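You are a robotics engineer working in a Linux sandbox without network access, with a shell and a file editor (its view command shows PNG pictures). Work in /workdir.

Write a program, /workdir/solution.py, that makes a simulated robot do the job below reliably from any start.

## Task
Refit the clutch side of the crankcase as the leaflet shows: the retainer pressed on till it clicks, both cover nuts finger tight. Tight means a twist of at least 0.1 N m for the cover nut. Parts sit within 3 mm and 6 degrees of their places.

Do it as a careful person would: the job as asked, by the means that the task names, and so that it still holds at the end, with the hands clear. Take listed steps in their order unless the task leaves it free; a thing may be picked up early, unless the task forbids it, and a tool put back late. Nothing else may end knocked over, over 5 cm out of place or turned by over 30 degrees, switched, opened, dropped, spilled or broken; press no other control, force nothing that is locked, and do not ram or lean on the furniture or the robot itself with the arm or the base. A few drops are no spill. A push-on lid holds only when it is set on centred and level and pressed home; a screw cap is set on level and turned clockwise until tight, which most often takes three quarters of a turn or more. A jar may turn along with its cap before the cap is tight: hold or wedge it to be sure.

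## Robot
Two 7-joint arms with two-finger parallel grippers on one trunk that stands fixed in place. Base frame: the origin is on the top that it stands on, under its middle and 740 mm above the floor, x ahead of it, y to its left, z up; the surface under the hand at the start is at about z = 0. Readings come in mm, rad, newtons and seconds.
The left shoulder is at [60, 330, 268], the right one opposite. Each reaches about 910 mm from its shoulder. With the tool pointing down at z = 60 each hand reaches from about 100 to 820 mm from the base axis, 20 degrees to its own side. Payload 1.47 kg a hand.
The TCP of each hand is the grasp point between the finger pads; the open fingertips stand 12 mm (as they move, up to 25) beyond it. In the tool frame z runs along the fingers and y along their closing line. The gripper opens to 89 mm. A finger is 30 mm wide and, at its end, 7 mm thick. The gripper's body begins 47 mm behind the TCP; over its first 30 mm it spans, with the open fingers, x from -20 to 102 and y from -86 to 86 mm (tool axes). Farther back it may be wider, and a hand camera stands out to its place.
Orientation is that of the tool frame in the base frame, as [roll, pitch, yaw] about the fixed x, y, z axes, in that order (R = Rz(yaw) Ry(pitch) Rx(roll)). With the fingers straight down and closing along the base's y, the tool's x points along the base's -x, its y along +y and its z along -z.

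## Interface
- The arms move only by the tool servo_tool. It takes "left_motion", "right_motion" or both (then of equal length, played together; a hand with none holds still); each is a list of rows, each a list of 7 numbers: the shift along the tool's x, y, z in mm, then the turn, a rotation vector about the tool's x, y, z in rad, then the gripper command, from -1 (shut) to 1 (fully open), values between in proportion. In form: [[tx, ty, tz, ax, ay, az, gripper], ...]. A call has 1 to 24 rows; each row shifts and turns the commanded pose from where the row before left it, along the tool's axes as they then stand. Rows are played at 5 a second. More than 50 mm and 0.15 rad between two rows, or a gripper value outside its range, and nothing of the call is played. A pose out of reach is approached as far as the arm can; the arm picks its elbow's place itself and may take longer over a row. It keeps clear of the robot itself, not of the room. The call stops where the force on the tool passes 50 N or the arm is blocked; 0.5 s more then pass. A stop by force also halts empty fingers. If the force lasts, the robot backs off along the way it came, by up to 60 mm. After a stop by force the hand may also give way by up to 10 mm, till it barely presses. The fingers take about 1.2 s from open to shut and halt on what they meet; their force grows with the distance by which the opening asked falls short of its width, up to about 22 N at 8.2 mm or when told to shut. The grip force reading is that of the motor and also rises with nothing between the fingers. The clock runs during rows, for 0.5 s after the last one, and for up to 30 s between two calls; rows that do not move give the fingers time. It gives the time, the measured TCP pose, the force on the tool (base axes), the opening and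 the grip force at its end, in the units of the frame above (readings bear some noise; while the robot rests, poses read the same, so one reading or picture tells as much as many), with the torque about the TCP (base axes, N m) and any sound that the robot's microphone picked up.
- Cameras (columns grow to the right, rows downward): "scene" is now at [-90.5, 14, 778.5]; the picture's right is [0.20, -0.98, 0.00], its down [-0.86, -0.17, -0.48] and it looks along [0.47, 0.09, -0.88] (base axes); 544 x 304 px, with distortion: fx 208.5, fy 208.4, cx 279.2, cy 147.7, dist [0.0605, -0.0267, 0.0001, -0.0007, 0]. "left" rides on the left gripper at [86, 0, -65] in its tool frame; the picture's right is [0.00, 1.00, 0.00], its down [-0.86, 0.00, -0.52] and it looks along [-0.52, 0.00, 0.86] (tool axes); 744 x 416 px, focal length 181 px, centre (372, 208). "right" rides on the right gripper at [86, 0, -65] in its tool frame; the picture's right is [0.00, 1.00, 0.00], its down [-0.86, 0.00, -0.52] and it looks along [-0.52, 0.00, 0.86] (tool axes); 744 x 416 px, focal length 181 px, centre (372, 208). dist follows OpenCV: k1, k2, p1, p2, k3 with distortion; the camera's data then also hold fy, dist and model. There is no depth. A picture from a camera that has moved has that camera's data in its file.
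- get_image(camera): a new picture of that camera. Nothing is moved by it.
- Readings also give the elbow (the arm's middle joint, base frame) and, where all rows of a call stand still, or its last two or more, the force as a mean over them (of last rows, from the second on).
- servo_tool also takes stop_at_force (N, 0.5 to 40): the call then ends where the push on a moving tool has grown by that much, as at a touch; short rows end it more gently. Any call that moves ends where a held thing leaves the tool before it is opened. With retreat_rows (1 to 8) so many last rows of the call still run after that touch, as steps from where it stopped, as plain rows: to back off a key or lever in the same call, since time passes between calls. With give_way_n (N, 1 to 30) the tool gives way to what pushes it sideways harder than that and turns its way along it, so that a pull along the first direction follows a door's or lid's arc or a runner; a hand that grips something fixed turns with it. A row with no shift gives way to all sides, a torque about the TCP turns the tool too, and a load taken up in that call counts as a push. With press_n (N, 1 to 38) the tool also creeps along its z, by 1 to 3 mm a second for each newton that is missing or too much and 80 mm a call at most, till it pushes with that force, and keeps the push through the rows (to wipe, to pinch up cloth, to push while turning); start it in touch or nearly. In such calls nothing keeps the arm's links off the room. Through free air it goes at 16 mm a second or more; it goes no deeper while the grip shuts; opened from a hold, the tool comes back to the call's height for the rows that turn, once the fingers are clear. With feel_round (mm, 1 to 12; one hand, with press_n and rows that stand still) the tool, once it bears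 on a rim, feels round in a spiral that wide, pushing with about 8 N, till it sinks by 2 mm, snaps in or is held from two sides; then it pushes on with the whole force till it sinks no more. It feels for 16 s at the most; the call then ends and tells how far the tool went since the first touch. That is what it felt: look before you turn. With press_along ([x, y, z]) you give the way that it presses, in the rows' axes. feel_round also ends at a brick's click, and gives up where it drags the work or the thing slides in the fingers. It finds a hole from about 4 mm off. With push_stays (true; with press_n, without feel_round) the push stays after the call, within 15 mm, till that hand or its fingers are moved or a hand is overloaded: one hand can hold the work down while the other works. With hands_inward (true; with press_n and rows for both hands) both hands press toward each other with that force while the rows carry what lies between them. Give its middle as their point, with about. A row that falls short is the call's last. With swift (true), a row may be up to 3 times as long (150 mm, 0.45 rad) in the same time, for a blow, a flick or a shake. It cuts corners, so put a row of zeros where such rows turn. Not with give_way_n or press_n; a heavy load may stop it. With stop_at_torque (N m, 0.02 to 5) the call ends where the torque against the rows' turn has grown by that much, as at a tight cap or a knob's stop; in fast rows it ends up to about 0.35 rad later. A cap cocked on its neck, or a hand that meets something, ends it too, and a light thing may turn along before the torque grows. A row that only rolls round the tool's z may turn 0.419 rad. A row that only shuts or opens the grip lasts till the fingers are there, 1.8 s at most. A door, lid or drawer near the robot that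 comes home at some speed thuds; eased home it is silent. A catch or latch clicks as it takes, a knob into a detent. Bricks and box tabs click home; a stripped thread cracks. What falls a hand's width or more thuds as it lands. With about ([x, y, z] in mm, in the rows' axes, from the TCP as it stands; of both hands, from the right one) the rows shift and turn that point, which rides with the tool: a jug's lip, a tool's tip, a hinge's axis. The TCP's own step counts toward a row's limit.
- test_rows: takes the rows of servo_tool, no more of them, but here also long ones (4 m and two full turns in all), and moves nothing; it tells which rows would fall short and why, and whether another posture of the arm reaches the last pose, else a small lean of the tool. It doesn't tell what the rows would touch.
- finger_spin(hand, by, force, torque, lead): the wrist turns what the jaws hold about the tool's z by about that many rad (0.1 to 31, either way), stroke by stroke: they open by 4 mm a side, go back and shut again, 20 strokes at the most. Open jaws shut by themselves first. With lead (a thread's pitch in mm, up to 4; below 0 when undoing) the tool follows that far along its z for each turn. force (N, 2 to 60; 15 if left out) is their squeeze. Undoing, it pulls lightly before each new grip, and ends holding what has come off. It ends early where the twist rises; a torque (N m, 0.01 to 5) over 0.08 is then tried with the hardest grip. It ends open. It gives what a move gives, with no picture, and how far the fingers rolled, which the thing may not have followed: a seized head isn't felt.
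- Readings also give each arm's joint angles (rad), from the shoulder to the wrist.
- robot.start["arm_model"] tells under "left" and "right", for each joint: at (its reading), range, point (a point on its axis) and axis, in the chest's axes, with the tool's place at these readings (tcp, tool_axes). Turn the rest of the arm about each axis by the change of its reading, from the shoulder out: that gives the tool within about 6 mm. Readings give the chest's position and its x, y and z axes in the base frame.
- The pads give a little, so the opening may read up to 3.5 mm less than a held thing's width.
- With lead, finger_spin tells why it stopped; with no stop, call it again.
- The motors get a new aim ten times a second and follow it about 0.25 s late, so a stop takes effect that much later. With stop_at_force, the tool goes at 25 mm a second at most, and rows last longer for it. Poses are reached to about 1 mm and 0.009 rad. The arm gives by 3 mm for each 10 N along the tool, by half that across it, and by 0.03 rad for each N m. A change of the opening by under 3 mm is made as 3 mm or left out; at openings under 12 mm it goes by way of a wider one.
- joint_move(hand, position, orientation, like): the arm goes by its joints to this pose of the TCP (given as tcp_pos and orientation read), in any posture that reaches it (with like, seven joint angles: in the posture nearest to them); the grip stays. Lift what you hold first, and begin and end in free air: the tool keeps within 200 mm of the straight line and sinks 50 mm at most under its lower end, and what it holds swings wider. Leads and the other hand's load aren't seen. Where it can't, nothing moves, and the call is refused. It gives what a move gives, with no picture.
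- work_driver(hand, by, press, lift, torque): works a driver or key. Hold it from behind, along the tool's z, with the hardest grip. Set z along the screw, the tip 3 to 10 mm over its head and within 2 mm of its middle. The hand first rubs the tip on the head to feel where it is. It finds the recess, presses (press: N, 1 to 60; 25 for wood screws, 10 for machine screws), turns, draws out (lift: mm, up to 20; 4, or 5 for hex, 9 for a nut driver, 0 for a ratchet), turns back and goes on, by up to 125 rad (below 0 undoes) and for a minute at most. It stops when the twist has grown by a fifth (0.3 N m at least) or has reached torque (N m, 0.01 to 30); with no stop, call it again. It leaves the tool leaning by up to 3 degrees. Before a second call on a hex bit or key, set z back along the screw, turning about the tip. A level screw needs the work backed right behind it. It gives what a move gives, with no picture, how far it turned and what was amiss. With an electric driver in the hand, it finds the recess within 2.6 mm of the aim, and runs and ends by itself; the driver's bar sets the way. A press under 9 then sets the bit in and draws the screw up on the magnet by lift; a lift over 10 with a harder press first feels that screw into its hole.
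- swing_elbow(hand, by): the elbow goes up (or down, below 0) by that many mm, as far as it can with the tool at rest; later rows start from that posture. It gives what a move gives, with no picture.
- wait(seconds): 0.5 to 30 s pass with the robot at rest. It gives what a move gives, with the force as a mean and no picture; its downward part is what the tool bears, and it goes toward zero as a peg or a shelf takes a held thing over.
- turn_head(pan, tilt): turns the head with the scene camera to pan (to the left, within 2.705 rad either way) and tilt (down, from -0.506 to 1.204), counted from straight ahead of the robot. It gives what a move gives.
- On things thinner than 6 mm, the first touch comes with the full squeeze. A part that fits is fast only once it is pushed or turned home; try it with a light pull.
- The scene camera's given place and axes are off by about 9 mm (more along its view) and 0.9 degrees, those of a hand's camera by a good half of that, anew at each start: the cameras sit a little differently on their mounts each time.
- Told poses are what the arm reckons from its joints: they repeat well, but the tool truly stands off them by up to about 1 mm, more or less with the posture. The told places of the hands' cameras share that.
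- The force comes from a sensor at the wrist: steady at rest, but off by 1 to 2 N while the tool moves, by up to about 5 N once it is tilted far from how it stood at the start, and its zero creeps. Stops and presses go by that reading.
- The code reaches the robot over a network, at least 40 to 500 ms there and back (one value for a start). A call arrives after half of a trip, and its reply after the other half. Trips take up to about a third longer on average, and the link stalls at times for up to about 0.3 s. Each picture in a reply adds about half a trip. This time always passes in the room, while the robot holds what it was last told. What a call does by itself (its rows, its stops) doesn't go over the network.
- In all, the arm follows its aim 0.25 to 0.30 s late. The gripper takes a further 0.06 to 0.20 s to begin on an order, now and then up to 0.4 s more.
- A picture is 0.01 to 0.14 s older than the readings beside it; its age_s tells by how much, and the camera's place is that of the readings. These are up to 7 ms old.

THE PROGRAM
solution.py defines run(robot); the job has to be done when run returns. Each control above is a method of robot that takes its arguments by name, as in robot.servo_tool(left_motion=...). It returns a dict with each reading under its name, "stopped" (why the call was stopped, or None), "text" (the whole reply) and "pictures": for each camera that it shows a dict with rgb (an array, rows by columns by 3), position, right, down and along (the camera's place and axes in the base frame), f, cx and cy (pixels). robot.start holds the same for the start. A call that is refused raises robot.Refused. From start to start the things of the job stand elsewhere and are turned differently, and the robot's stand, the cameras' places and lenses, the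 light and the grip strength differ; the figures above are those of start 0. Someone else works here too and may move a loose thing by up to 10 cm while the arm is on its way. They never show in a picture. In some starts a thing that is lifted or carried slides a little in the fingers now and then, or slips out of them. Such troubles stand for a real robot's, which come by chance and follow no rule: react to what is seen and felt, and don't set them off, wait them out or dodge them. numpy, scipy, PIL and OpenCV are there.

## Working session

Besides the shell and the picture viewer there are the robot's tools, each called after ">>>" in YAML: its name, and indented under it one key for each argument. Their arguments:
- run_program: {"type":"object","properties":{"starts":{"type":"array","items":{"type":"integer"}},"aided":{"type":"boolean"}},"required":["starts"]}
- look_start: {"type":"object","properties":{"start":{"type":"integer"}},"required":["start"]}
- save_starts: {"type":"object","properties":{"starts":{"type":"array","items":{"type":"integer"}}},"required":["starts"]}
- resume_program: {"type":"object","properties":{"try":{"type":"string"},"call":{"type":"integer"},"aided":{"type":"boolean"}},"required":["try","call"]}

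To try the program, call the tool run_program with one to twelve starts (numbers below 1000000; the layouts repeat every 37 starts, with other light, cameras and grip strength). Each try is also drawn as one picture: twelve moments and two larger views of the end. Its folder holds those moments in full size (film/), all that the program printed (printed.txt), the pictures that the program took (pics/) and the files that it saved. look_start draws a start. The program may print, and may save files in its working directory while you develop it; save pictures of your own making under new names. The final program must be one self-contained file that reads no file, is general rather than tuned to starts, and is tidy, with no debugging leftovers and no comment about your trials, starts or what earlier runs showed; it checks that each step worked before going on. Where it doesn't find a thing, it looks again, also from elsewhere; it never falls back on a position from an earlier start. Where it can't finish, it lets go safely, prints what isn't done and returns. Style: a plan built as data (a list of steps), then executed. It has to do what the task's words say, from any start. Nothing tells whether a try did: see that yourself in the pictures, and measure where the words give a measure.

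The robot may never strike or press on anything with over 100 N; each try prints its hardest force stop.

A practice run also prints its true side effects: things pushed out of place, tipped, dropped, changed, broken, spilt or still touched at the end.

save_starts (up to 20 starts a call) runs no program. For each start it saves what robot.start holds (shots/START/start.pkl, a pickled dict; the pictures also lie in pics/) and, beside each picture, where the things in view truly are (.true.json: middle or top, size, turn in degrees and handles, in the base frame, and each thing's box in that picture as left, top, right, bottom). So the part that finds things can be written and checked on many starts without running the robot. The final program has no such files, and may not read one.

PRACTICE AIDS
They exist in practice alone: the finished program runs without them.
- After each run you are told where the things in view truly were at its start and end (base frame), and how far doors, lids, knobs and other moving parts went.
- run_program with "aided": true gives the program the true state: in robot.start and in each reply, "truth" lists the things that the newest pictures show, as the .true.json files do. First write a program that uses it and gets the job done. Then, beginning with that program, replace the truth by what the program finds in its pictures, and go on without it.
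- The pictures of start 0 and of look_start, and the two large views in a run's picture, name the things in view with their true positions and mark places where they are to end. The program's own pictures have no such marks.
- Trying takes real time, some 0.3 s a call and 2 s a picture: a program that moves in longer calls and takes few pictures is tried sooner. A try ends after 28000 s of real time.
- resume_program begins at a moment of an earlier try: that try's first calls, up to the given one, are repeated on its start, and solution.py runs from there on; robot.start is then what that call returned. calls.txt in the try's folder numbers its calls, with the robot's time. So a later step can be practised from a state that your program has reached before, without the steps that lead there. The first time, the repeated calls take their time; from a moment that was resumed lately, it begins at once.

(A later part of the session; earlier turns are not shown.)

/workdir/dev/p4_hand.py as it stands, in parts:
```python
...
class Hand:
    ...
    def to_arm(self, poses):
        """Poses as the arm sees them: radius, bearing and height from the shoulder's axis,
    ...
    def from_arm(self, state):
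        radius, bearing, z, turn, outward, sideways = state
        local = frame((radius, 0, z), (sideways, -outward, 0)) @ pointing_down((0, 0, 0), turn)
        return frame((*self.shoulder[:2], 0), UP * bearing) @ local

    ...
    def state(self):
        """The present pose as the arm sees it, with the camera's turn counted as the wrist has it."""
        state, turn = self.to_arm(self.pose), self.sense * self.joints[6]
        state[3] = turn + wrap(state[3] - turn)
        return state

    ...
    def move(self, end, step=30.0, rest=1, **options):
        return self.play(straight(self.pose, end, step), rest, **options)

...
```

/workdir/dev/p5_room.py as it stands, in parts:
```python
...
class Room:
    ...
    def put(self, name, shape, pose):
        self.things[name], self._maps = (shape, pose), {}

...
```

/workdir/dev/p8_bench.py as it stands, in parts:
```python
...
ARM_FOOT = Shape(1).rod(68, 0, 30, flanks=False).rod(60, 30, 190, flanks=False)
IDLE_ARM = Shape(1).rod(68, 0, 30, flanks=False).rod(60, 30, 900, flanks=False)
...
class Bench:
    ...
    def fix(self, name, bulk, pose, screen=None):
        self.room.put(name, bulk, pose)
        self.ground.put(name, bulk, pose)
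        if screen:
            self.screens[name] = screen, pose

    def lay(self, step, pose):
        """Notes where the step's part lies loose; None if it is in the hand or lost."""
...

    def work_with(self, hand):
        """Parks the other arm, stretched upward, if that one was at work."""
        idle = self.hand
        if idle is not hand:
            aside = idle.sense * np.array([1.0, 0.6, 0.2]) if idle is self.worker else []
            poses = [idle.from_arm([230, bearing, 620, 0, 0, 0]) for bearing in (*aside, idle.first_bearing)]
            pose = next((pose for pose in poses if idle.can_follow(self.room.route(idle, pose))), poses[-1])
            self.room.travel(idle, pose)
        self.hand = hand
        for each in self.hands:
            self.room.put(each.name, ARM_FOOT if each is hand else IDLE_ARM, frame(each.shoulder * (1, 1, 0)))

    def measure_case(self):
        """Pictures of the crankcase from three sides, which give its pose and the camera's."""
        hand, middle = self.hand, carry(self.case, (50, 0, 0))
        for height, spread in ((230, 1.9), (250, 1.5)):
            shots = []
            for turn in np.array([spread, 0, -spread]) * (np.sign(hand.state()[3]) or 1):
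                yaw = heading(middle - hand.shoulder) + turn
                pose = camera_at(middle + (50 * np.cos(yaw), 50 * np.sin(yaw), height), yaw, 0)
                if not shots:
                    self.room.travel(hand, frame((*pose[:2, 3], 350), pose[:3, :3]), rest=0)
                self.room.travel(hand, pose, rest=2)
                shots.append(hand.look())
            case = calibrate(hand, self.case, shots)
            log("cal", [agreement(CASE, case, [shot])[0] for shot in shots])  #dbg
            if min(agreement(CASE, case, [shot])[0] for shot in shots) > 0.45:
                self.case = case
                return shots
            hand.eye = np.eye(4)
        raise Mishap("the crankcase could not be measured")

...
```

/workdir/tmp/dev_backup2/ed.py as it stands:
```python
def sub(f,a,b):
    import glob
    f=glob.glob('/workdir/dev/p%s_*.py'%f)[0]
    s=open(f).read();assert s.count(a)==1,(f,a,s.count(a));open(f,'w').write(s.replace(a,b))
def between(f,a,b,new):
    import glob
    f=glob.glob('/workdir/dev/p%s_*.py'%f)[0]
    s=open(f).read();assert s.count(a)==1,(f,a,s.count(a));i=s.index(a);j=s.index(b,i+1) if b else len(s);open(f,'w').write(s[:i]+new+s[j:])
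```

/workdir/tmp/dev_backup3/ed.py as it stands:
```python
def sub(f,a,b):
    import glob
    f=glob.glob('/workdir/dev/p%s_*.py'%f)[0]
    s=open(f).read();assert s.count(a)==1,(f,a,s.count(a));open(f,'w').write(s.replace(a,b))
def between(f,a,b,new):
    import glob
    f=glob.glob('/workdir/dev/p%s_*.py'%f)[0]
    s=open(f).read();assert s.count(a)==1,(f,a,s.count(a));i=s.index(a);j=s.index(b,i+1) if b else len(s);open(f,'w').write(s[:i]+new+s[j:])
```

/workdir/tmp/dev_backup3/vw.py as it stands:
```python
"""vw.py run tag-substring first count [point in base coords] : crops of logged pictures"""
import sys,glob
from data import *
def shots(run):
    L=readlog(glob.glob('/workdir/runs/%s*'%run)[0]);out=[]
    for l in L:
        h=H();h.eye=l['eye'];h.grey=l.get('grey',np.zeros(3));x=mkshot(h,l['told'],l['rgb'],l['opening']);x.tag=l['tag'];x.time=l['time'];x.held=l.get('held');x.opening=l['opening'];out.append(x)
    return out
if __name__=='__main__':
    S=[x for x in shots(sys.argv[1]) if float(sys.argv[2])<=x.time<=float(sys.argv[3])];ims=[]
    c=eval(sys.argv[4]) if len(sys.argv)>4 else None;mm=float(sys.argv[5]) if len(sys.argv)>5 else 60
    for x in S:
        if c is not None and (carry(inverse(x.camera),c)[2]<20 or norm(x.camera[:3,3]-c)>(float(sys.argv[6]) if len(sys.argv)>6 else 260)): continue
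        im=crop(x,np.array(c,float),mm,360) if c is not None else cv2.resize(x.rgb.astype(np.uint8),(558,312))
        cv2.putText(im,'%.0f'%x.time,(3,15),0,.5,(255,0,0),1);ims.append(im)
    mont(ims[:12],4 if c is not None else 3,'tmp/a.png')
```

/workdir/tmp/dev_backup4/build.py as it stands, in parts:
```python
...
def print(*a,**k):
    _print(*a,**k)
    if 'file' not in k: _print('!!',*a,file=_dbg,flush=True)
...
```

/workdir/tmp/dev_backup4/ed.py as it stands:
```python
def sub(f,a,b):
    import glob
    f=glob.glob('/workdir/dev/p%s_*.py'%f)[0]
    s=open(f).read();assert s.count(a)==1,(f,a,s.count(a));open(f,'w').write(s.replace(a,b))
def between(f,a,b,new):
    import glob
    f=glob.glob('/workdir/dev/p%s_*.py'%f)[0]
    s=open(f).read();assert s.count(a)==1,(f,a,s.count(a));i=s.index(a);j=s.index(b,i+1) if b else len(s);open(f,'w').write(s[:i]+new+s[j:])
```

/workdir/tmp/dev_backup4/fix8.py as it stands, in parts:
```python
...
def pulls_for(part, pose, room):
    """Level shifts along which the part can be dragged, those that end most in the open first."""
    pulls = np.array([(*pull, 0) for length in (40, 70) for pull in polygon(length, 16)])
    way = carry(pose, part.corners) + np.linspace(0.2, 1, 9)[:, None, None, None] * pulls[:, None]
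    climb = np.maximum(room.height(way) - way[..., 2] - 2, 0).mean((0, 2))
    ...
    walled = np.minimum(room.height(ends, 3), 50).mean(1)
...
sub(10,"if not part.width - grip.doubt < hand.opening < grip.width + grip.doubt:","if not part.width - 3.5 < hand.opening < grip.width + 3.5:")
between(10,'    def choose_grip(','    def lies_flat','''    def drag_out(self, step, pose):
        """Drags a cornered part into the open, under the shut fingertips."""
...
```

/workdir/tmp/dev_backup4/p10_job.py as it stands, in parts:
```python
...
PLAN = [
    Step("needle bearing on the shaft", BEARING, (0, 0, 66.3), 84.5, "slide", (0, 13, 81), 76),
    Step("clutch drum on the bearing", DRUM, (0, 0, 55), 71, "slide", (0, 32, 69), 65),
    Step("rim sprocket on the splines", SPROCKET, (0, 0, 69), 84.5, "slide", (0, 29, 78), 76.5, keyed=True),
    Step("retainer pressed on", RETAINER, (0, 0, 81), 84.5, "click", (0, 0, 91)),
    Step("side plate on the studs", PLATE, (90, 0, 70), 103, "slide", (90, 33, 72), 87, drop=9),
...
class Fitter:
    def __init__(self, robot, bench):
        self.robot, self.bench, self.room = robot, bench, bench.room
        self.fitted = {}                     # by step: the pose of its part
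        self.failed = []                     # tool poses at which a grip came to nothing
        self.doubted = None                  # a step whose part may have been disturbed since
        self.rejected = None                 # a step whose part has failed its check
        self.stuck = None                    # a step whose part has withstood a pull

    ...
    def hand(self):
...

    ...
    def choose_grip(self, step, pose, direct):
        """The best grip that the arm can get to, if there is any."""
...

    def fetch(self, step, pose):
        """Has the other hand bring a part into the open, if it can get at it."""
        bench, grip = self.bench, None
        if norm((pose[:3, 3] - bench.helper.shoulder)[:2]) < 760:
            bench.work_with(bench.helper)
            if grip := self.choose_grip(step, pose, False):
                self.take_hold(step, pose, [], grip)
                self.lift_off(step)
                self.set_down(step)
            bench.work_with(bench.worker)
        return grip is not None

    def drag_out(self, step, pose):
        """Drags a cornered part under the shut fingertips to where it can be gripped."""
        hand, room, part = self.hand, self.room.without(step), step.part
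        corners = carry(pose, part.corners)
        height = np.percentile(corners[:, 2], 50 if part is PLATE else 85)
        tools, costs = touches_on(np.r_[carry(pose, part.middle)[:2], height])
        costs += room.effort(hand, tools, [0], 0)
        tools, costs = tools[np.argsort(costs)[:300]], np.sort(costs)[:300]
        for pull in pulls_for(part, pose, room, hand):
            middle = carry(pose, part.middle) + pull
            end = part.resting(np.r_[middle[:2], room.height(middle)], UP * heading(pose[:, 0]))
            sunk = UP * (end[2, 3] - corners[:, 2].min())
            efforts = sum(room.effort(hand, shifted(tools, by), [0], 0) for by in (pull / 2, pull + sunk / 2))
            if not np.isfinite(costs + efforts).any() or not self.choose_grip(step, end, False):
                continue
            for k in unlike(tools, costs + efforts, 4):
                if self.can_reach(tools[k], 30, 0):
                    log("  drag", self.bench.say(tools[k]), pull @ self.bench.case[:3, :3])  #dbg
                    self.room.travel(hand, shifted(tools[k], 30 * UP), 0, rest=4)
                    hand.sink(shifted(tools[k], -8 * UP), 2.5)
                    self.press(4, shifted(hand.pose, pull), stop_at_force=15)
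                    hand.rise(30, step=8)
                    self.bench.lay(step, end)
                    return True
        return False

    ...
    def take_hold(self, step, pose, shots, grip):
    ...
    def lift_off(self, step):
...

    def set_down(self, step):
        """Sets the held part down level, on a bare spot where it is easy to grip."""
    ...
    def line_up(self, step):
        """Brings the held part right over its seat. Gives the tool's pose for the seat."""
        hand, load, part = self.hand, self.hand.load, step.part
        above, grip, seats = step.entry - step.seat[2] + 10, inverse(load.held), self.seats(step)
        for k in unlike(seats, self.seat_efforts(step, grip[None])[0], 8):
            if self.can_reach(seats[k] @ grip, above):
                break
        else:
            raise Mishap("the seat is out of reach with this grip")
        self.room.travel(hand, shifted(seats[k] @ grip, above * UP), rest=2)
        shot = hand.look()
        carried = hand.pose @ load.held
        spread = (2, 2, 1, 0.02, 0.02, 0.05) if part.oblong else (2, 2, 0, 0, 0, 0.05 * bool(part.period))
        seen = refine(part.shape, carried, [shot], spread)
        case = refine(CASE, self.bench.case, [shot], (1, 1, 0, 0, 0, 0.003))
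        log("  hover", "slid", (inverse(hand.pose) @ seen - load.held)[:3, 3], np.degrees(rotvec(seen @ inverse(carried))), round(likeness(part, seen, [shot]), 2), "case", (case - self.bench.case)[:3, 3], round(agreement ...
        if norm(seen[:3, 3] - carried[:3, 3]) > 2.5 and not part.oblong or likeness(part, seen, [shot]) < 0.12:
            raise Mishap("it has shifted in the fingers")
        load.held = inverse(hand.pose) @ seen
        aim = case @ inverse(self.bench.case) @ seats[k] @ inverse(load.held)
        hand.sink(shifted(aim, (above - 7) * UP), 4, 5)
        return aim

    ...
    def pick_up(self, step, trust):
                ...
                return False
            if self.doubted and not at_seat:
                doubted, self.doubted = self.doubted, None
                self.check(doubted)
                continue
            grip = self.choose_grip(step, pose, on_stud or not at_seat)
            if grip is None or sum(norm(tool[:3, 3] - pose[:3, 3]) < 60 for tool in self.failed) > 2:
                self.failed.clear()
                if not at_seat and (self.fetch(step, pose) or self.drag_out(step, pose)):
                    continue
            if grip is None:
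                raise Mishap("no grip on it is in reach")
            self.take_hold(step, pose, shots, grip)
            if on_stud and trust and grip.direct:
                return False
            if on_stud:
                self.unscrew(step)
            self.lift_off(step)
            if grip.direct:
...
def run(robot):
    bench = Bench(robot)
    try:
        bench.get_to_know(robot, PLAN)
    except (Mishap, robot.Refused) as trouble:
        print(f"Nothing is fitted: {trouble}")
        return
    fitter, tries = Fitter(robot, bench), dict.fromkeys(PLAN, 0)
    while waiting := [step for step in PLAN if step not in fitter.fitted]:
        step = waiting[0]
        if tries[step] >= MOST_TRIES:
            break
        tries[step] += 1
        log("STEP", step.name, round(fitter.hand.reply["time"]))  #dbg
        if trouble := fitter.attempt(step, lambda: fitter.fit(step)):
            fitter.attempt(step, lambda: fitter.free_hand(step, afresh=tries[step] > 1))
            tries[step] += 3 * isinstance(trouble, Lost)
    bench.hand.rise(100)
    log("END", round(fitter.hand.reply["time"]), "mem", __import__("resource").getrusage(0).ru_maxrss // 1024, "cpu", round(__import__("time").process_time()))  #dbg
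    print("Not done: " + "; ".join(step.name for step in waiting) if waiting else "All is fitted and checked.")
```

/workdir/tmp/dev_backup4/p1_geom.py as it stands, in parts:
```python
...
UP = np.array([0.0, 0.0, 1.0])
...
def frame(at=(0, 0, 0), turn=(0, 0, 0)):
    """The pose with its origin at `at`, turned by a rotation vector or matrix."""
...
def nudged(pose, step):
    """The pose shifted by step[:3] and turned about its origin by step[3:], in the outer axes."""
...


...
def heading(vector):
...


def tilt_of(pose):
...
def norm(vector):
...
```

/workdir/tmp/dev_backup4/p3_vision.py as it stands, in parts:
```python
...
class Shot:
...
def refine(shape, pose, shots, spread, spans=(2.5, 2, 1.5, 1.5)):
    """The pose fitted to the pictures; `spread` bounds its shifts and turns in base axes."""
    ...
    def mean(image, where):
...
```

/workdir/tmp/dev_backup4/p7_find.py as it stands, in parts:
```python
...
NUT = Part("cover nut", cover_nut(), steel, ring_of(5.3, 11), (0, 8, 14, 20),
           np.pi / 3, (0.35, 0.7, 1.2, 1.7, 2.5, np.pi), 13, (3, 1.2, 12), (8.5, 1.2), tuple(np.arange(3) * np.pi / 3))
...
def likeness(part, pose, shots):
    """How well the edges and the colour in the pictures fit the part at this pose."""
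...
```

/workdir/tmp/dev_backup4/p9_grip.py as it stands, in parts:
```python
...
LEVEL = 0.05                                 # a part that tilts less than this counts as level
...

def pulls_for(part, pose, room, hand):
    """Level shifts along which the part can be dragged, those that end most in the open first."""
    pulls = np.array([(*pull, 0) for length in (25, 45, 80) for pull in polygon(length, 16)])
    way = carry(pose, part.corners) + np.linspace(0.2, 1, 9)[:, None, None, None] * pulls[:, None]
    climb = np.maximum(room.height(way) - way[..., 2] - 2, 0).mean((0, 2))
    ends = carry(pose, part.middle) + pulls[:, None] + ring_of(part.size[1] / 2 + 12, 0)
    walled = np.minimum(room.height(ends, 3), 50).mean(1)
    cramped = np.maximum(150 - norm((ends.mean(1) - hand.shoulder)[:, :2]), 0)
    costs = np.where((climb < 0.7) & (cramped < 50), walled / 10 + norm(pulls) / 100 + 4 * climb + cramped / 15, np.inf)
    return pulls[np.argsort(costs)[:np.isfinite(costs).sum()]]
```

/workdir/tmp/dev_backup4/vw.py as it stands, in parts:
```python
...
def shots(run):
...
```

View /workdir/tmp/a.png

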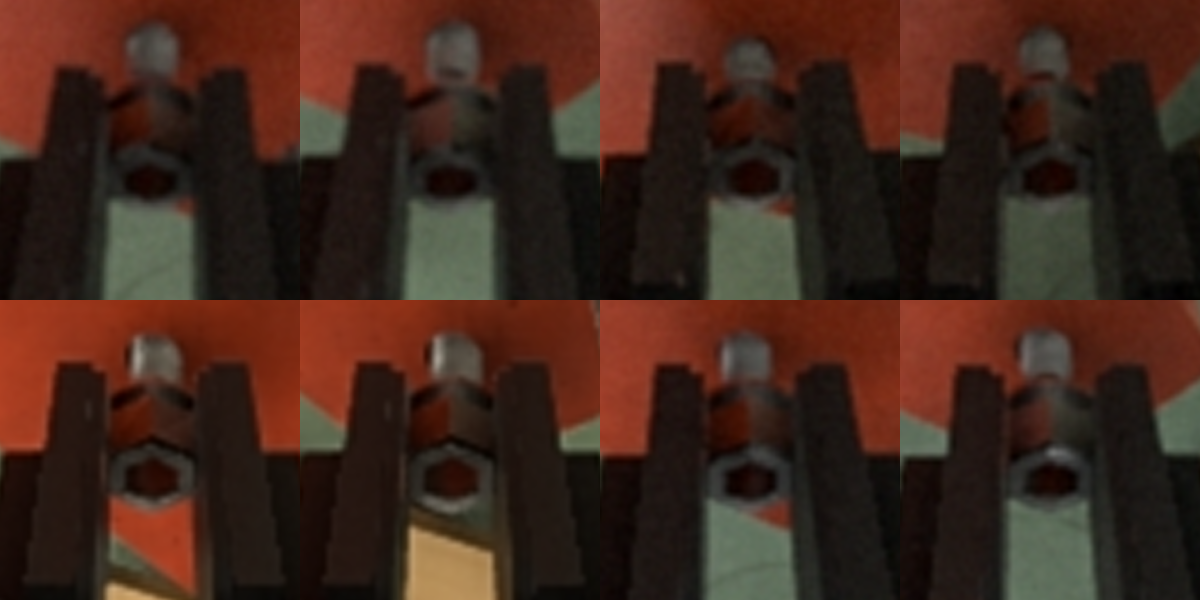

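```bash
cd /workdir; export OMP_NUM_THREADS=1; sed -n 1,110p dev/p7_find.py; cat > dev/t_hover.py <<'EOF'
import sys,glob
from vw import *
from p7_find import *
np.set_printoptions(precision=2,suppress=True,linewidth=200)
for d in sorted(glob.glob('runs/027_*')+glob.glob('runs/031_*')):
    S=[x for x in shots(d[5:]) if 'cover nut' in x.tag and x.held is not None and x.tool[2,3]>110]
    for x in S[:1]:
        out=[]
        for sh,tu in (((0,0,0),0),((4,0,0),0),((-4,0,0),0),((0,0,3),0),((0,0,-3),0),((0,0,0),0.3),((0,0,0),-0.3)):
            pose=x.tool@frame(sh)@x.held
            pose=nudged(pose,np.r_[0,0,0,x.tool[:3,1]*tu])
            seen=refine(NUT.shape,pose,[x],(2,2,0,0,0,0.05))
            out.append('%.2f/%.1f'%(likeness(NUT,seen,[x]),norm(seen[:3,3]-pose[:3,3])))
        print(d[5:],*out)
EOF
python dev/t_hover.py
```

```text
from p6_look import *
#---
# ---------------------------------------------------------------- the parts

def ramp(value, zero, one):
    return np.clip((value - zero) / (one - zero), 0, 1)


def steel(tint):
    return ramp(np.hypot(tint[..., 0], tint[..., 1] + 0.02), 0.18, 0.06) * ramp(tint[..., 2], -0.9, -0.5)


def white(tint):
    return steel(tint) * ramp(tint[..., 2], -0.6, -0.2)


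def black(tint):
    return ramp(tint[..., 2], -0.3, -0.7) * ramp(norm(tint[..., :2]), 0.4, 0.2)


def gold(tint):
    return ramp(tint[..., 1] + 0.6 * tint[..., 0], 0.2, 0.45)


def brass(tint):
    return ramp(tint[..., 1] - tint[..., 0], 0.1, 0.4) * ramp(tint[..., 0], -0.6, -0.4) * (1 - 0.7 * wood(tint))


def orange(tint):
    return ramp(tint[..., 0], -0.3, -0.55)


def wood(tint):
    return ramp(np.hypot(tint[..., 0] + 0.18, tint[..., 1] - 0.28), 0.16, 0.07) * ramp(tint[..., 2], -0.5, -0.2)


def ring_of(radius, z, at=(0, 0)):
    return np.c_[polygon(radius, 12, at), np.full(12, z)]


@dataclass(eq=False)
class Part:
    name: str
    shape: Shape
    paint: Callable                          # how well a tint fits it, from 0 to 1
    core: np.ndarray                         # points inside its material
    blot: tuple                              # radii: it fills the first two, not the last two
    period: float                            # the turn after which it looks the same; 0 if round
    leans: tuple                             # tilts at which it can rest
    width: float                             # between the fingers
    flanks: tuple                            # half length, foot and top of the faces to be gripped
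    skirt: tuple = (0, 0)                    # radius and top of a wider foot that is not to be gripped
    closing: tuple = ()                      # the directions that the fingers may close in; all if empty
    reach: float = 9.0                       # how far its middle may be from the middle of its blot
    ends: int = 1                            # 2 if it fits either way up

    def __post_init__(self):
        self.corners = self.shape.corners()
        low, high = self.corners.min(0), self.corners.max(0)
        self.middle, self.size = (low + high) / 2, high - low
        self.small, self.oblong = self.size[0] < 30, self.period > 2
        grid = np.meshgrid(*(np.linspace(a, b, int(b - a) // 20 + 2) for a, b in zip(low, high)))
        self.hull = np.reshape(grid, (3, -1)).T

    def yaws(self):
        count = max(1, round(self.period / min(0.27, 4 / self.size[0] ** 0.8)))
        return np.arange(count) * self.period / count

    def resting(self, spot, turn):
        """The pose with this attitude that stands on the spot."""
        pose = frame(turn=turn)
        middle = carry(pose, self.middle)
        return shifted(pose, spot - (*middle[:2], carry(pose, self.corners)[:, 2].min()))

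    def righting(self, lean):
        """The tool's lean that sets the part level, when it is held at this lean to its axis."""
        return wrap(lean - 0.28, 2 * np.pi / self.ends) + 0.28

    def attitudes(self):
        upright = [frame(turn=UP * yaw) for yaw in self.yaws()]
        leaning = [frame(turn=(*axis, 0)) for lean in self.leans if lean < 3
                   for axis in polygon(lean, 8 if np.sin(lean) < 0.6 else 16)]
        flipped = [pose @ frame(turn=(np.pi, 0, 0)) for pose in upright if np.pi in self.leans]
        return upright, leaning, flipped


BEARING = Part("needle bearing", needle_bearing(), brass, ring_of(7, 13.5), (0, 8, 14, 20),
               0, (0.55, 1.05, np.pi / 2), 15.3, (0, 0, 14), ends=2)
DRUM = Part("clutch drum", clutch_drum(), steel, ring_of(22, 12), (0, 26, 36, 44),
            np.pi / 3, (0.22, 0.55, 0.95, 2.65, np.pi), 60, (0, 0, 14), reach=12)
SPROCKET = Part("rim sprocket", rim_sprocket(), black, ring_of(15.8, 5), (10, 18, 23, 30),
                np.pi / 3, (0.3, 0.58, 1.05, np.pi / 2), 35.5, (0, 0, 9), ends=2)
RETAINER = Part("retainer", retainer(), gold, np.r_[ring_of(5, 6), ring_of(10, 0.6)], (0, 10, 17, 24),
                0, (0.35, 0.65, 1.2, 2.1, 2.7, np.pi), 16, (0, 1.2, 10), (12.5, 1.2))
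PLATE = Part("side plate", side_plate(), white, np.r_[ring_of(13, 1, (-22, 0)), ring_of(13, 1, (22, 0))],
             (0, 22, 54, 62), 2 * np.pi, (0.2, 0.42, 0.7), 50.5, (12, 0, 2), closing=(np.pi / 2,), reach=24)
COVER = Part("cover", sprocket_cover(), orange, np.r_[ring_of(33, 20), ring_of(14, 20, (90, 0))],
             (0, 30, 120, 124), 2 * np.pi, (0.12, 0.26, 0.45), 50.5, (0, 23, 34), (60, 23), (-0.5, -0.25, 0, 0.25, 0.5), 72)
NUT = Part("cover nut", cover_nut(), steel, ring_of(5.3, 11), (0, 8, 14, 20),
           np.pi / 3, (0.35, 0.7, 1.2, 1.7, 2.5, np.pi), 13, (3, 1.2, 12), (8.5, 1.2), tuple(np.arange(3) * np.pi / 3))
PARTS = (COVER, PLATE, DRUM, SPROCKET, RETAINER, BEARING, NUT)       # the plainest to see first


def likeness(part, pose, shots):
    """How well the edges and the colour in the pictures fit the part at this pose."""
    core = carry(pose, part.core)
    paint = [fit for shot in shots for fit in part.paint(shot.tints(core))[shot.open_to(core, part.shape)]]
    return agreement(part.shape, pose, shots)[0] * min(0.3 + sum(paint) / (len(paint) + 1), 1)


027_start39 0.30/0.1 0.00/0.1 0.04/1.0 0.28/3.0 0.04/0.3 0.12/1.3 0.12/2.0
027_start41 0.14/0.2 -0.00/0.4 0.01/1.1 0.14/2.9 0.13/2.3 0.06/1.6 0.05/2.0
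027_start43 0.22/0.2 -0.02/0.3 0.02/1.0 0.23/3.1 0.02/0.6 0.04/0.8 0.05/1.7
027_start46 0.18/0.9 -0.02/0.5 0.03/0.2 0.04/1.9 0.17/2.1 0.07/0.8 0.02/1.9
027_start94 0.29/0.1 -0.01/0.1 0.06/1.1 0.28/2.8 0.09/1.1 0.13/1.3 0.05/0.7
031_start248 0.38/0.2 -0.04/0.2 0.09/1.6 0.41/3.3 0.06/0.1 0.12/1.1 0.20/2.5
031_start45 0.19/0.3 -0.02/0.5 0.04/0.9 0.19/3.0 0.19/2.4 0.11/1.8 0.04/1.1
031_start48 0.21/0.2 -0.03/0.2 0.04/1.3 0.21/3.0 0.05/0.8 0.09/1.2 0.11/2.1
031_start50 0.43/1.2 -0.04/0.9 0.07/0.4 -0.01/0.2 0.43/1.9 0.14/0.1 0.05/2.3
031_start66 0.15/0.2 0.06/2.8 0.03/0.9 0.13/3.5 0.02/0.1 0.05/1.3 0.08/2.9
031_start72 0.41/0.1 -0.02/0.2 0.08/1.1 -0.00/0.2 0.30/2.6 0.19/1.5 0.10/1.7
031_start91 0.20/0.5 -0.02/1.4 0.03/0.8 0.05/2.5 0.18/2.3 0.08/1.2 -0.00/1.5
```

```bash
cd /workdir; python - <<'EOF'
import glob,re,numpy as np
for d in sorted(glob.glob('runs/02[037]_*')+glob.glob('runs/031_*')):
    st=None;L=open(d+'/debug.txt').read().split('\n')
    for i,l in enumerate(L):
        if l.startswith('STEP'): st=' '.join(l.split()[1:3])
        m=re.search(r'hover slid \[(.*?)\] \[(.*?)\] (-?[\d.]+) case',l)
        if m:
            a=np.array(m.group(1).split(),float);b=np.array(m.group(2).split(),float)
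            if np.linalg.norm(a)>0.9 or np.abs(b).max()>2 or float(m.group(3))<0.3 and 'cover' not in st[4:]: print(d[5:],st,a,b,m.group(3),'|',L[i+1][:70],'|',L[i+2][:50])
EOF
grep -h '^!!' runs/02[37]_*/debug.txt runs/031_*/debug.txt | cut -d: -f2 | cut -c1-50 | sort | uniq -c | sort -rn
```

```text
020_start44 clutch drum [ 0.66 -0.01 -0.  ] [-0.    0.    2.15] 0.32 |   lowered [-0.1 -0.2 68.5] tilt 0.1 yaw 119.7 True |   press 8 {'feel_round': 3} [-0.8 -0.4 53.8] tilt 
020_start59 clutch drum [-0.06 -0.03  0.  ] [0.   0.   0.31] 0.26 |   lowered [-0.2 -0.7 68.9] tilt 0.3 yaw -179.8 True |   press 8 {'feel_round': 3} [ 0.4 -1.3 54.7] tilt 
020_start59 side plate [ 0.75  0.05 -1.11] [ 0.46 -0.29  0.46] 0.64 |   lowered [90.1 -0.4 71.5] tilt 0.1 yaw -0.2 True |   check [89.8 -0.  70. ] tilt 0.0 yaw -0.3 0.4 pro
023_start38 rim sprocket [ 2.18  0.51 -0.01] [-0.    0.   -0.23] 0.52 |   lowered [-0.9  0.2 82.7] tilt 0.1 yaw 120.2 True |   press 8 {'feel_round': 3} [-2.3  2.2 71. ] tilt 
023_start44 cover on [ 0.33 -1.19 -0.04] [-0.2   0.71  0.65] 0.3 |   lowered [ 0.5 -1.3 95.9] tilt 0.4 yaw 0.5 True |   press 8 {'feel_round': 3} [ 1.   0.8 77.9] tilt 
023_start57 rim sprocket [-0.21  0.   -0.  ] [ 0.   -0.    2.78] 0.62 |   lowered [ 0.7  0.3 68.4] tilt 0.2 yaw 59.9 True |   check [ 0.7  0.7 69. ] tilt 0.0 yaw 0.1 0.54 pro
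023_start57 retainer pressed [ 1.89 -0.16 -0.01] [0. 0. 0.] 0.56 |   lowered [-0.1 -0.3 82.3] tilt 0.2 yaw 44.8 True |   press 16 {} [ 0.1  0.9 79.3] tilt 0.0 yaw 44.7 N
023_start64 side plate [ 3.25 -0.18 -0.89] [ 1.21 -1.37 -0.99] 0.59 |   lowered [ 88.9  -0.2 103. ] tilt 0.4 yaw -0.0 True |   press 8 {'feel_round': 3} [90.8 -0.3 80.4] tilt 
023_start71 needle bearing [-2.36  0.35  0.  ] [0. 0. 0.] 0.62 |   lowered [ 0.   0.3 79.3] tilt 0.1 yaw 0.2 True |   press 8 {'feel_round': 3} [-0.4 -2.6 64.7] tilt 
023_start71 clutch drum [ 2.14 -0.46 -0.01] [ 0. -0. -0.] 0.42 |   lowered [ 0.   1.5 72. ] tilt 0.9 yaw 120.1 True |   press 8 {'feel_round': 3} [ 1.4  1.4 57.6] tilt 
027_start41 needle bearing [-0.51 -0.75  0.  ] [0. 0. 0.] 0.24 |   lowered [ 0.   0.1 81. ] tilt 0.3 yaw 135.1 True |   press 8 {'feel_round': 3} [-0.1 -0.6 69.9] tilt 
027_start41 clutch drum [ 0.11  0.02 -0.  ] [ 0.   -0.   -0.67] 0.22 |   lowered [-0.7 -0.  55.3] tilt 0.2 yaw 179.9 True |   check [-0.4 -0.5 55. ] tilt 0.0 yaw 0.3 0.57 pro
031_start145 clutch drum [ 0.01  0.06 -0.  ] [-0.   -0.   -0.13] 0.2 |   lowered [ 0.3  0.8 69.3] tilt 0.4 yaw 120.4 True |   press 8 {'feel_round': 3} [ 0.2 -0.8 55.6] tilt 
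031_start45 retainer pressed [-1.06 -0.19 -0.  ] [0. 0. 0.] 0.44 |   lowered [ 0.   0.1 84.8] tilt 0.1 yaw 134.9 True |   press 16 {} [ 0.4 -0.7 80.3] tilt 0.2 yaw 134.9 
031_start45 side plate [ 0.61  0.01 -0.68] [ 0.09 -0.3   0.09] 0.75 |   lowered [90.1  0.1 79.8] tilt 0.3 yaw 0.0 True |   check [90.3  0.2 70. ] tilt 0.0 yaw -0.0 0.47 pr
031_start50 cover on [ 0.47  0.71 -0.14] [ 0.09 -0.21  0.19] 0.28 |   lowered [-0.1 -0.3 78.1] tilt 0.2 yaw -0.0 True |   press 8 {'feel_round': 3} [ 1.1 -1.1 77.8] tilt 
031_start50 first cover [-1.2   0.03 -0.  ] [ 0.   -0.   -0.61] 0.43 |   lowered [ 69.3   0.7 102.2] tilt 0.1 yaw 105.0 True |   spin {'torque': 0.15} [ 69.8   0.7 126.7] tilt 1
031_start91 side plate [ 0.58  1.71 -0.53] [ 1.12 -1.65 -0.36] 0.57 |   lowered [90.3 -0.2 75.5] tilt 0.4 yaw 0.2 True |   check [89.7  0.3 70. ] tilt 0.0 yaw -0.1 0.43 pr
     24  no grip on it is in reach
     18 !! All is fitted and checked.
     10  it slipped out of the fingers
      5  the arm is wound up
      4  there is no place to set it down
      3  retainer pressed on; side plate on the studs; cov
      3  it is no longer where it was
      2  the retainer is nowhere to be seen
      1  the cover nut is nowhere to be seen
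      1  the arm could not get there
      1  stopped in row 7 (right hand)
      1  stopped in row 5 (right hand)
      1  stopped in row 5 (left hand)
      1  stopped in row 23 (left hand)
      1  stopped in row 20 (right hand)
      1  stopped in row 2 (right hand)
      1  stopped in row 18 (left hand)
      1  side plate on the studs; cover on the studs; firs
      1  no way leads there
      1  it does not come off the stud
      1  it did not come tight
      1  first cover nut tight; second cover nut tight
```

```bash
cd /workdir/dev; export OMP_NUM_THREADS=1; python - <<'EOF'
from ed import *
between(8,'    def work_with(self, hand):','    def measure_case','''    def work_with(self, hand, spot=None):
        """Parks the other arm if that one was at work: stretched upward, with its narrow side to the spot."""
        idle = self.hand
        if idle is not hand:
            bearing = idle.first_bearing if spot is None else heading(spot - idle.shoulder)
            self.room.travel(idle, idle.from_arm([230, bearing, 620, 0, 0, 0]))
        self.hand = hand
        for each in self.hands:
            self.room.put(each.name, ARM_FOOT if each is hand else IDLE_ARM, frame(each.shoulder * (1, 1, 0)))

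''')
sub(9,'def pulls_for(part, pose, room, hand):','def pulls_for(part, pose, room, shoulder):')
sub(9,'norm((ends.mean(1) - hand.shoulder)[:, :2])','norm((ends.mean(1) - shoulder)[:, :2])')
sub(10,'pulls_for(part, pose, room, hand):','pulls_for(part, pose, room, self.bench.worker.shoulder):')
between(10,'    def fetch(self, step, pose):','    def drag_out','''    def fetch(self, step, pose):
        """Has the other hand bring a part into the open, if it can get at it."""
        bench = self.bench
        if norm((pose[:3, 3] - bench.helper.shoulder)[:2]) > 760:
            return False
        bench.work_with(bench.helper, pose[:3, 3])
        if grip := self.choose_grip(step, pose, False):
            self.take_hold(step, pose, [], grip)
            self.lift_off(step)
            self.set_down(step)
        moved = grip is not None or self.drag_out(step, pose)
        bench.work_with(bench.worker)
        return moved

''')
sub(10,'''                if not at_seat and (self.fetch(step, pose) or self.drag_out(step, pose)):
                    continue
''','''                cramped = norm((pose[:3, 3] - self.hand.shoulder)[:2]) < 160
                means = (self.fetch, self.drag_out) if cramped else (self.drag_out, self.fetch)
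                if not at_seat and any(move(step, pose) for move in means):
                    continue
''')
sub(10,'''        self.failed = []                     # tool''','''        self.tries = dict.fromkeys(PLAN, 0)
        self.failed = []                     # tool''')
sub(10,'''        if norm(seen[:3, 3] - carried[:3, 3]) > 2.5 and not part.oblong or likeness(part, seen, [shot]) < 0.12:
''','''        slid = norm(seen[:3, 3] - carried[:3, 3]) > 2.5 and not part.oblong
        if slid or likeness(part, seen, [shot]) < 0.13 - 0.02 * self.tries[step]:
''')
sub(10,'''    fitter, tries = Fitter(robot, bench), dict.fromkeys(PLAN, 0)
''','''    fitter = Fitter(robot, bench)
    tries = fitter.tries
''')
EOF
cat > t_h.py <<'EOF'
from off import *
np.set_printoptions(precision=2,suppress=True,linewidth=200)
class Stop(Exception): pass
for L,k in ((34,3),(34,7),(27,6)):
    b,f,m=bench(L);step=PLAN[k];pose=b.loose[step]
    if tilt_of(pose)<LEVEL: pose=frame(pose[:3,3],UP*heading(pose[:,0]))
    for st in PLAN[:k]: b.lay(st,None);b.fix(st,st.part.shape,b.case@frame(st.seat),st.part.shape)
    def travel(*a,**k):
        print('   travel',a[0].name,a[0].to_arm(a[1]))
        if a[1][2,3]<400: raise Stop
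    b.room.travel=travel
    h=b.helper;h.pose=h.from_arm([230,h.first_bearing,620,h.state()[3],0,0])
    print(L,step.name,pose[:3,3],norm((pose[:3,3]-b.worker.shoulder)[:2]))
    try: print(f.fetch(step,pose))
    except Stop: pass
EOF
python t_h.py
```

```text
34 retainer pressed on [182.59 289.59   6.85] 129.20063644681673
   travel left [230.    -0.32 620.     0.     0.     0.  ]
  grip cost 8.89 lean -0.00 tool [  89.  -105.1   28. ] tilt 180.0 yaw 171.1 held [ 0.  0. 28.] open 30.0 later inf
  drag [ 17.1 -85.3  40.3] tilt 168.5 yaw -70.2 [ 73.83 -30.81   0.  ]
   travel right [627.1    1.4   70.25   2.09   0.17   0.1 ]
34 second cover nut tight [208.58 156.61   8.  ] 228.48684060079552
   travel left [230.    -0.86 620.     0.     0.     0.  ]
  grip cost 10.18 lean -0.00 tool [129.6 -97.2  28. ] tilt 180.0 yaw -97.8 held [-10.     0.    27.96] open 27.0 later inf
  drag [148.2 -56.9  34.8] tilt 168.5 yaw -80.2 [-17.33 -41.53   0.  ]
   travel right [505.57   1.3   64.84   2.02   0.18   0.09]
27 first cover nut tight [339.65 351.04   7.94] 280.60315003842527
   travel left [230.     0.08 620.     0.     0.    -0.  ]
   travel right [230.     0.87 620.     0.     0.    -0.  ]
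False
```

```bash
cd /workdir/dev; python build.py
```

```text
2030 lines
```

>>> run_program:
  starts: [182,37,49,51,52,55,56,58]

```text
start 182: the program ran to its end; ended at 1630 s after 2365 calls; force stops 0; side effects: none; picture: runs/032_start182/film.png
truly, at the start (base frame, mm): needle bearing middle [259.0, 421.0, 7.0], turned 144.0 degrees; clutch drum middle [308.0, 501.0, 19.0], turned 44.0 degrees; rim sprocket middle [389.0, 570.0, 4.0], turned -109.0 degrees; steel side plate middle [149.0, 40.0, 23.0], turned -82.0 degrees; sprocket cover middle [457.0, -63.0, 18.0], turned 111.0 degrees; push-on retainer middle [179.0, 290.0, 11.0], turned 106.0 degrees; cover nut middle [208.0, 157.0, 14.0], turned 23.0 degrees; clutch leaflet middle [576.0, 379.0, 133.0], turned -75.0 degrees; square parts board middle [218.0, 552.0, 8.0], turned -107.0 degrees; narrow parts board middle [155.0, -4.0, 11.0], turned -82.0 degrees
truly, at the end (base frame, mm): needle bearing middle [253.0, 305.0, 74.0], turned 82.0 degrees; clutch drum middle [253.0, 305.0, 68.0], turned 91.0 degrees; rim sprocket middle [253.0, 305.0, 73.0], turned -29.0 degrees; steel side plate middle [149.0, 40.0, 23.0], turned -82.0 degrees; sprocket cover middle [457.0, -63.0, 18.0], turned 111.0 degrees; push-on retainer middle [176.0, 289.0, 10.0], turned 106.0 degrees; cover nut middle [208.0, 157.0, 14.0], turned 23.0 degrees; cover nut middle [62.0, 226.0, 6.0], turned 160.0 degrees
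rim sprocket on the splines: the rim sprocket does not sit right
retainer pressed on: no grip on it is in reach
retainer pressed on: no grip on it is in reach
retainer pressed on: no grip on it is in reach
retainer pressed on: no grip on it is in reach
retainer pressed on: no grip on it is in reach
retainer pressed on: no grip on it is in reach
retainer pressed on: no grip on it is in reach
retainer pressed on: no grip on it is in reach
Not done: retainer pressed on; side plate on the studs; cover on the studs; first cover nut tight; second cover nut tight

start 37: the program ran to its end; ended at 1044 s after 356 calls; force stops 0; side effects: none; picture: runs/032_start37/film.png
truly, at the start (base frame, mm): needle bearing middle [210.0, 331.0, 7.0], turned -91.0 degrees; clutch drum middle [252.0, 455.0, 13.0], turned -125.0 degrees; rim sprocket middle [525.0, 255.0, 4.0], turned 107.0 degrees; steel side plate middle [180.0, 151.0, 23.0], turned -148.0 degrees; sprocket cover middle [302.0, 41.0, 18.0], turned -155.0 degrees; push-on retainer middle [610.0, 530.0, 15.0], turned 158.0 degrees; cover nut middle [279.0, 397.0, 6.0], turned -136.0 degrees; clutch leaflet middle [688.0, 138.0, 133.0], turned -135.0 degrees; narrow parts board middle [142.0, 128.0, 11.0], turned -148.0 degrees
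truly, at the end (base frame, mm): steel side plate middle [330.0, 255.0, 71.0], turned -135.0 degrees; sprocket cover middle [371.0, 294.0, 89.0], turned -135.0 degrees; cover nut middle [345.0, 270.0, 101.0], turned 179.0 degrees; cover nut middle [317.0, 242.0, 101.0], turned 117.0 degrees; narrow parts board middle [142.0, 128.0, 11.0], turned -148.0 degrees; square parts board middle [576.0, 444.0, 8.0], turned -150.0 degrees; clutch leaflet middle [688.0, 138.0, 133.0], turned -135.0 degrees
cover on the studs: it slipped out of the fingers
second cover nut tight: it slipped out of the fingers
All is fitted and checked.

start 49: the program ran to its end; ended at 858 s after 299 calls; force stops 0; side effects: none; picture: runs/032_start49/film.png
truly, at the start (base frame, mm): needle bearing middle [707.0, 521.0, 17.0], turned 41.0 degrees; clutch drum middle [444.0, 617.0, 13.0], turned -39.0 degrees; rim sprocket middle [406.0, 520.0, 4.0], turned 121.0 degrees; steel side plate middle [190.0, 234.0, 23.0], turned -111.0 degrees; sprocket cover middle [434.0, -10.0, 18.0], turned 0.0 degrees; push-on retainer middle [756.0, 511.0, 15.0], turned -58.0 degrees; cover nut middle [231.0, 375.0, 6.0], turned -56.0 degrees; cover nut middle [413.0, 155.0, 6.0], turned -169.0 degrees; narrow parts board middle [175.0, 193.0, 11.0], turned -111.0 degrees
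truly, at the end (base frame, mm): sprocket cover middle [441.0, 364.0, 89.0], turned -135.0 degrees; cover nut middle [387.0, 313.0, 101.0], turned -111.0 degrees; cover nut middle [416.0, 341.0, 101.0], turned -107.0 degrees; narrow parts board middle [175.0, 193.0, 11.0], turned -111.0 degrees; clutch leaflet middle [702.0, 249.0, 133.0], turned -131.0 degrees; square parts board middle [667.0, 538.0, 8.0], turned -131.0 degrees
All is fitted and checked.

start 51: the program ran to its end; ended at 816 s after 276 calls; force stops 0; side effects: none; picture: runs/032_start51/film.png
truly, at the start (base frame, mm): needle bearing middle [706.0, 426.0, 7.0], turned 35.0 degrees; clutch drum middle [410.0, 538.0, 13.0], turned -27.0 degrees; rim sprocket middle [770.0, 447.0, 4.0], turned 173.0 degrees; steel side plate middle [244.0, 324.0, 23.0], turned -111.0 degrees; sprocket cover middle [367.0, 33.0, 18.0], turned 152.0 degrees; push-on retainer middle [333.0, 429.0, 5.0], turned 60.0 degrees; cover nut middle [427.0, 255.0, 14.0], turned 31.0 degrees; cover nut middle [177.0, 145.0, 6.0], turned -73.0 degrees; square parts board middle [624.0, 528.0, 8.0], turned -135.0 degrees; narrow parts board middle [228.0, 283.0, 11.0], turned -111.0 degrees
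truly, at the end (base frame, mm): sprocket cover middle [440.0, 365.0, 89.0], turned -135.0 degrees; cover nut middle [387.0, 313.0, 101.0], turned 70.0 degrees; cover nut middle [416.0, 341.0, 101.0], turned -49.0 degrees; narrow parts board middle [228.0, 283.0, 11.0], turned -111.0 degrees; clutch leaflet middle [692.0, 167.0, 133.0], turned -134.0 degrees; square parts board middle [624.0, 528.0, 8.0], turned -135.0 degrees
All is fitted and checked.

start 52: the program ran to its end; ended at 971 s after 376 calls; force stops 0; side effects: none; picture: runs/032_start52/film.png
truly, at the start (base frame, mm): needle bearing middle [570.0, 218.0, 7.0], turned 1.0 degrees; clutch drum middle [430.0, 586.0, 18.0], turned -115.0 degrees; rim sprocket middle [525.0, 427.0, 14.0], turned 71.0 degrees; steel side plate middle [154.0, 197.0, 23.0], turned -155.0 degrees; sprocket cover middle [193.0, -97.0, 18.0], turned 43.0 degrees; push-on retainer middle [307.0, 390.0, 5.0], turned -7.0 degrees; cover nut middle [459.0, 156.0, 6.0], turned 102.0 degrees; cover nut middle [228.0, 305.0, 6.0], turned 55.0 degrees; clutch leaflet middle [558.0, 6.0, 133.0], turned -138.0 degrees; square parts board middle [520.0, 520.0, 8.0], turned -113.0 degrees
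truly, at the end (base frame, mm): sprocket cover middle [371.0, 293.0, 89.0], turned -135.0 degrees; cover nut middle [317.0, 242.0, 101.0], turned 59.0 degrees; cover nut middle [345.0, 270.0, 101.0], turned -60.0 degrees; narrow parts board middle [115.0, 178.0, 11.0], turned -155.0 degrees; clutch leaflet middle [558.0, 6.0, 133.0], turned -138.0 degrees; square parts board middle [520.0, 520.0, 8.0], turned -113.0 degrees
All is fitted and checked.

start 55: the program ran to its end; ended at 954 s after 311 calls; force stops 0; side effects: none; picture: runs/032_start55/film.png
truly, at the start (base frame, mm): needle bearing middle [789.0, 494.0, 7.0], turned 118.0 degrees; clutch drum middle [827.0, 596.0, 13.0], turned 128.0 degrees; rim sprocket middle [715.0, 517.0, 4.0], turned -78.0 degrees; steel side plate middle [322.0, 296.0, 23.0], turned -129.0 degrees; sprocket cover middle [473.0, 85.0, 18.0], turned 43.0 degrees; push-on retainer middle [698.0, 588.0, 15.0], turned -93.0 degrees; cover nut middle [339.0, 467.0, 6.0], turned -47.0 degrees; cover nut middle [283.0, 413.0, 6.0], turned 50.0 degrees; narrow parts board middle [294.0, 262.0, 11.0], turned -129.0 degrees; square parts board middle [636.0, 638.0, 8.0], turned -131.0 degrees
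truly, at the end (base frame, mm): sprocket cover middle [512.0, 435.0, 89.0], turned -135.0 degrees; cover nut middle [458.0, 383.0, 101.0], turned -109.0 degrees; cover nut middle [486.0, 412.0, 101.0], turned 28.0 degrees; narrow parts board middle [294.0, 262.0, 11.0], turned -129.0 degrees; square parts board middle [636.0, 638.0, 8.0], turned -131.0 degrees; clutch leaflet middle [823.0, 292.0, 133.0], turned -124.0 degrees
All is fitted and checked.

start 56: the program ran to its end; ended at 959 s after 309 calls; force stops 0; side effects: none; picture: runs/032_start56/film.png
truly, at the start (base frame, mm): needle bearing middle [375.0, 472.0, 7.0], turned 137.0 degrees; clutch drum middle [750.0, 572.0, 23.0], turned -28.0 degrees; steel side plate middle [314.0, 282.0, 23.0], turned -139.0 degrees; sprocket cover middle [369.0, 125.0, 18.0], turned -127.0 degrees; push-on retainer middle [376.0, 572.0, 5.0], turned -151.0 degrees; cover nut middle [304.0, 484.0, 6.0], turned -112.0 degrees; cover nut middle [211.0, 463.0, 6.0], turned -61.0 degrees; clutch leaflet middle [656.0, 106.0, 133.0], turned -129.0 degrees; narrow parts board middle [280.0, 253.0, 11.0], turned -139.0 degrees
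truly, at the end (base frame, mm): sprocket cover middle [512.0, 435.0, 89.0], turned -135.0 degrees; cover nut middle [458.0, 383.0, 101.0], turned -167.0 degrees; cover nut middle [486.0, 412.0, 101.0], turned -92.0 degrees; narrow parts board middle [280.0, 253.0, 11.0], turned -139.0 degrees; clutch leaflet middle [656.0, 106.0, 133.0], turned -129.0 degrees; square parts board middle [777.0, 549.0, 8.0], turned -132.0 degrees
All is fitted and checked.

start 58: the program ran to its end; ended at 886 s after 311 calls; force stops 0; side effects: none; picture: runs/032_start58/film.png
truly, at the start (base frame, mm): needle bearing middle [650.0, 688.0, 17.0], turned -132.0 degrees; clutch drum middle [684.0, 440.0, 13.0], turned -92.0 degrees; rim sprocket middle [592.0, 396.0, 9.0], turned -68.0 degrees; steel side plate middle [272.0, 412.0, 23.0], turned -104.0 degrees; sprocket cover middle [417.0, 74.0, 18.0], turned -23.0 degrees; push-on retainer middle [415.0, 488.0, 5.0], turned 166.0 degrees; cover nut middle [443.0, 326.0, 14.0], turned -28.0 degrees; cover nut middle [305.0, 166.0, 6.0], turned -42.0 degrees; narrow parts board middle [262.0, 369.0, 11.0], turned -104.0 degrees; clutch leaflet middle [732.0, 236.0, 133.0], turned -134.0 degrees
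truly, at the end (base frame, mm): sprocket cover middle [511.0, 435.0, 89.0], turned -135.0 degrees; cover nut middle [458.0, 383.0, 101.0], turned 103.0 degrees; cover nut middle [486.0, 412.0, 101.0], turned -32.0 degrees; narrow parts board middle [262.0, 369.0, 11.0], turned -104.0 degrees; clutch leaflet middle [732.0, 236.0, 133.0], turned -134.0 degrees; square parts board middle [707.0, 624.0, 8.0], turned -152.0 degrees
All is fitted and checked.
```

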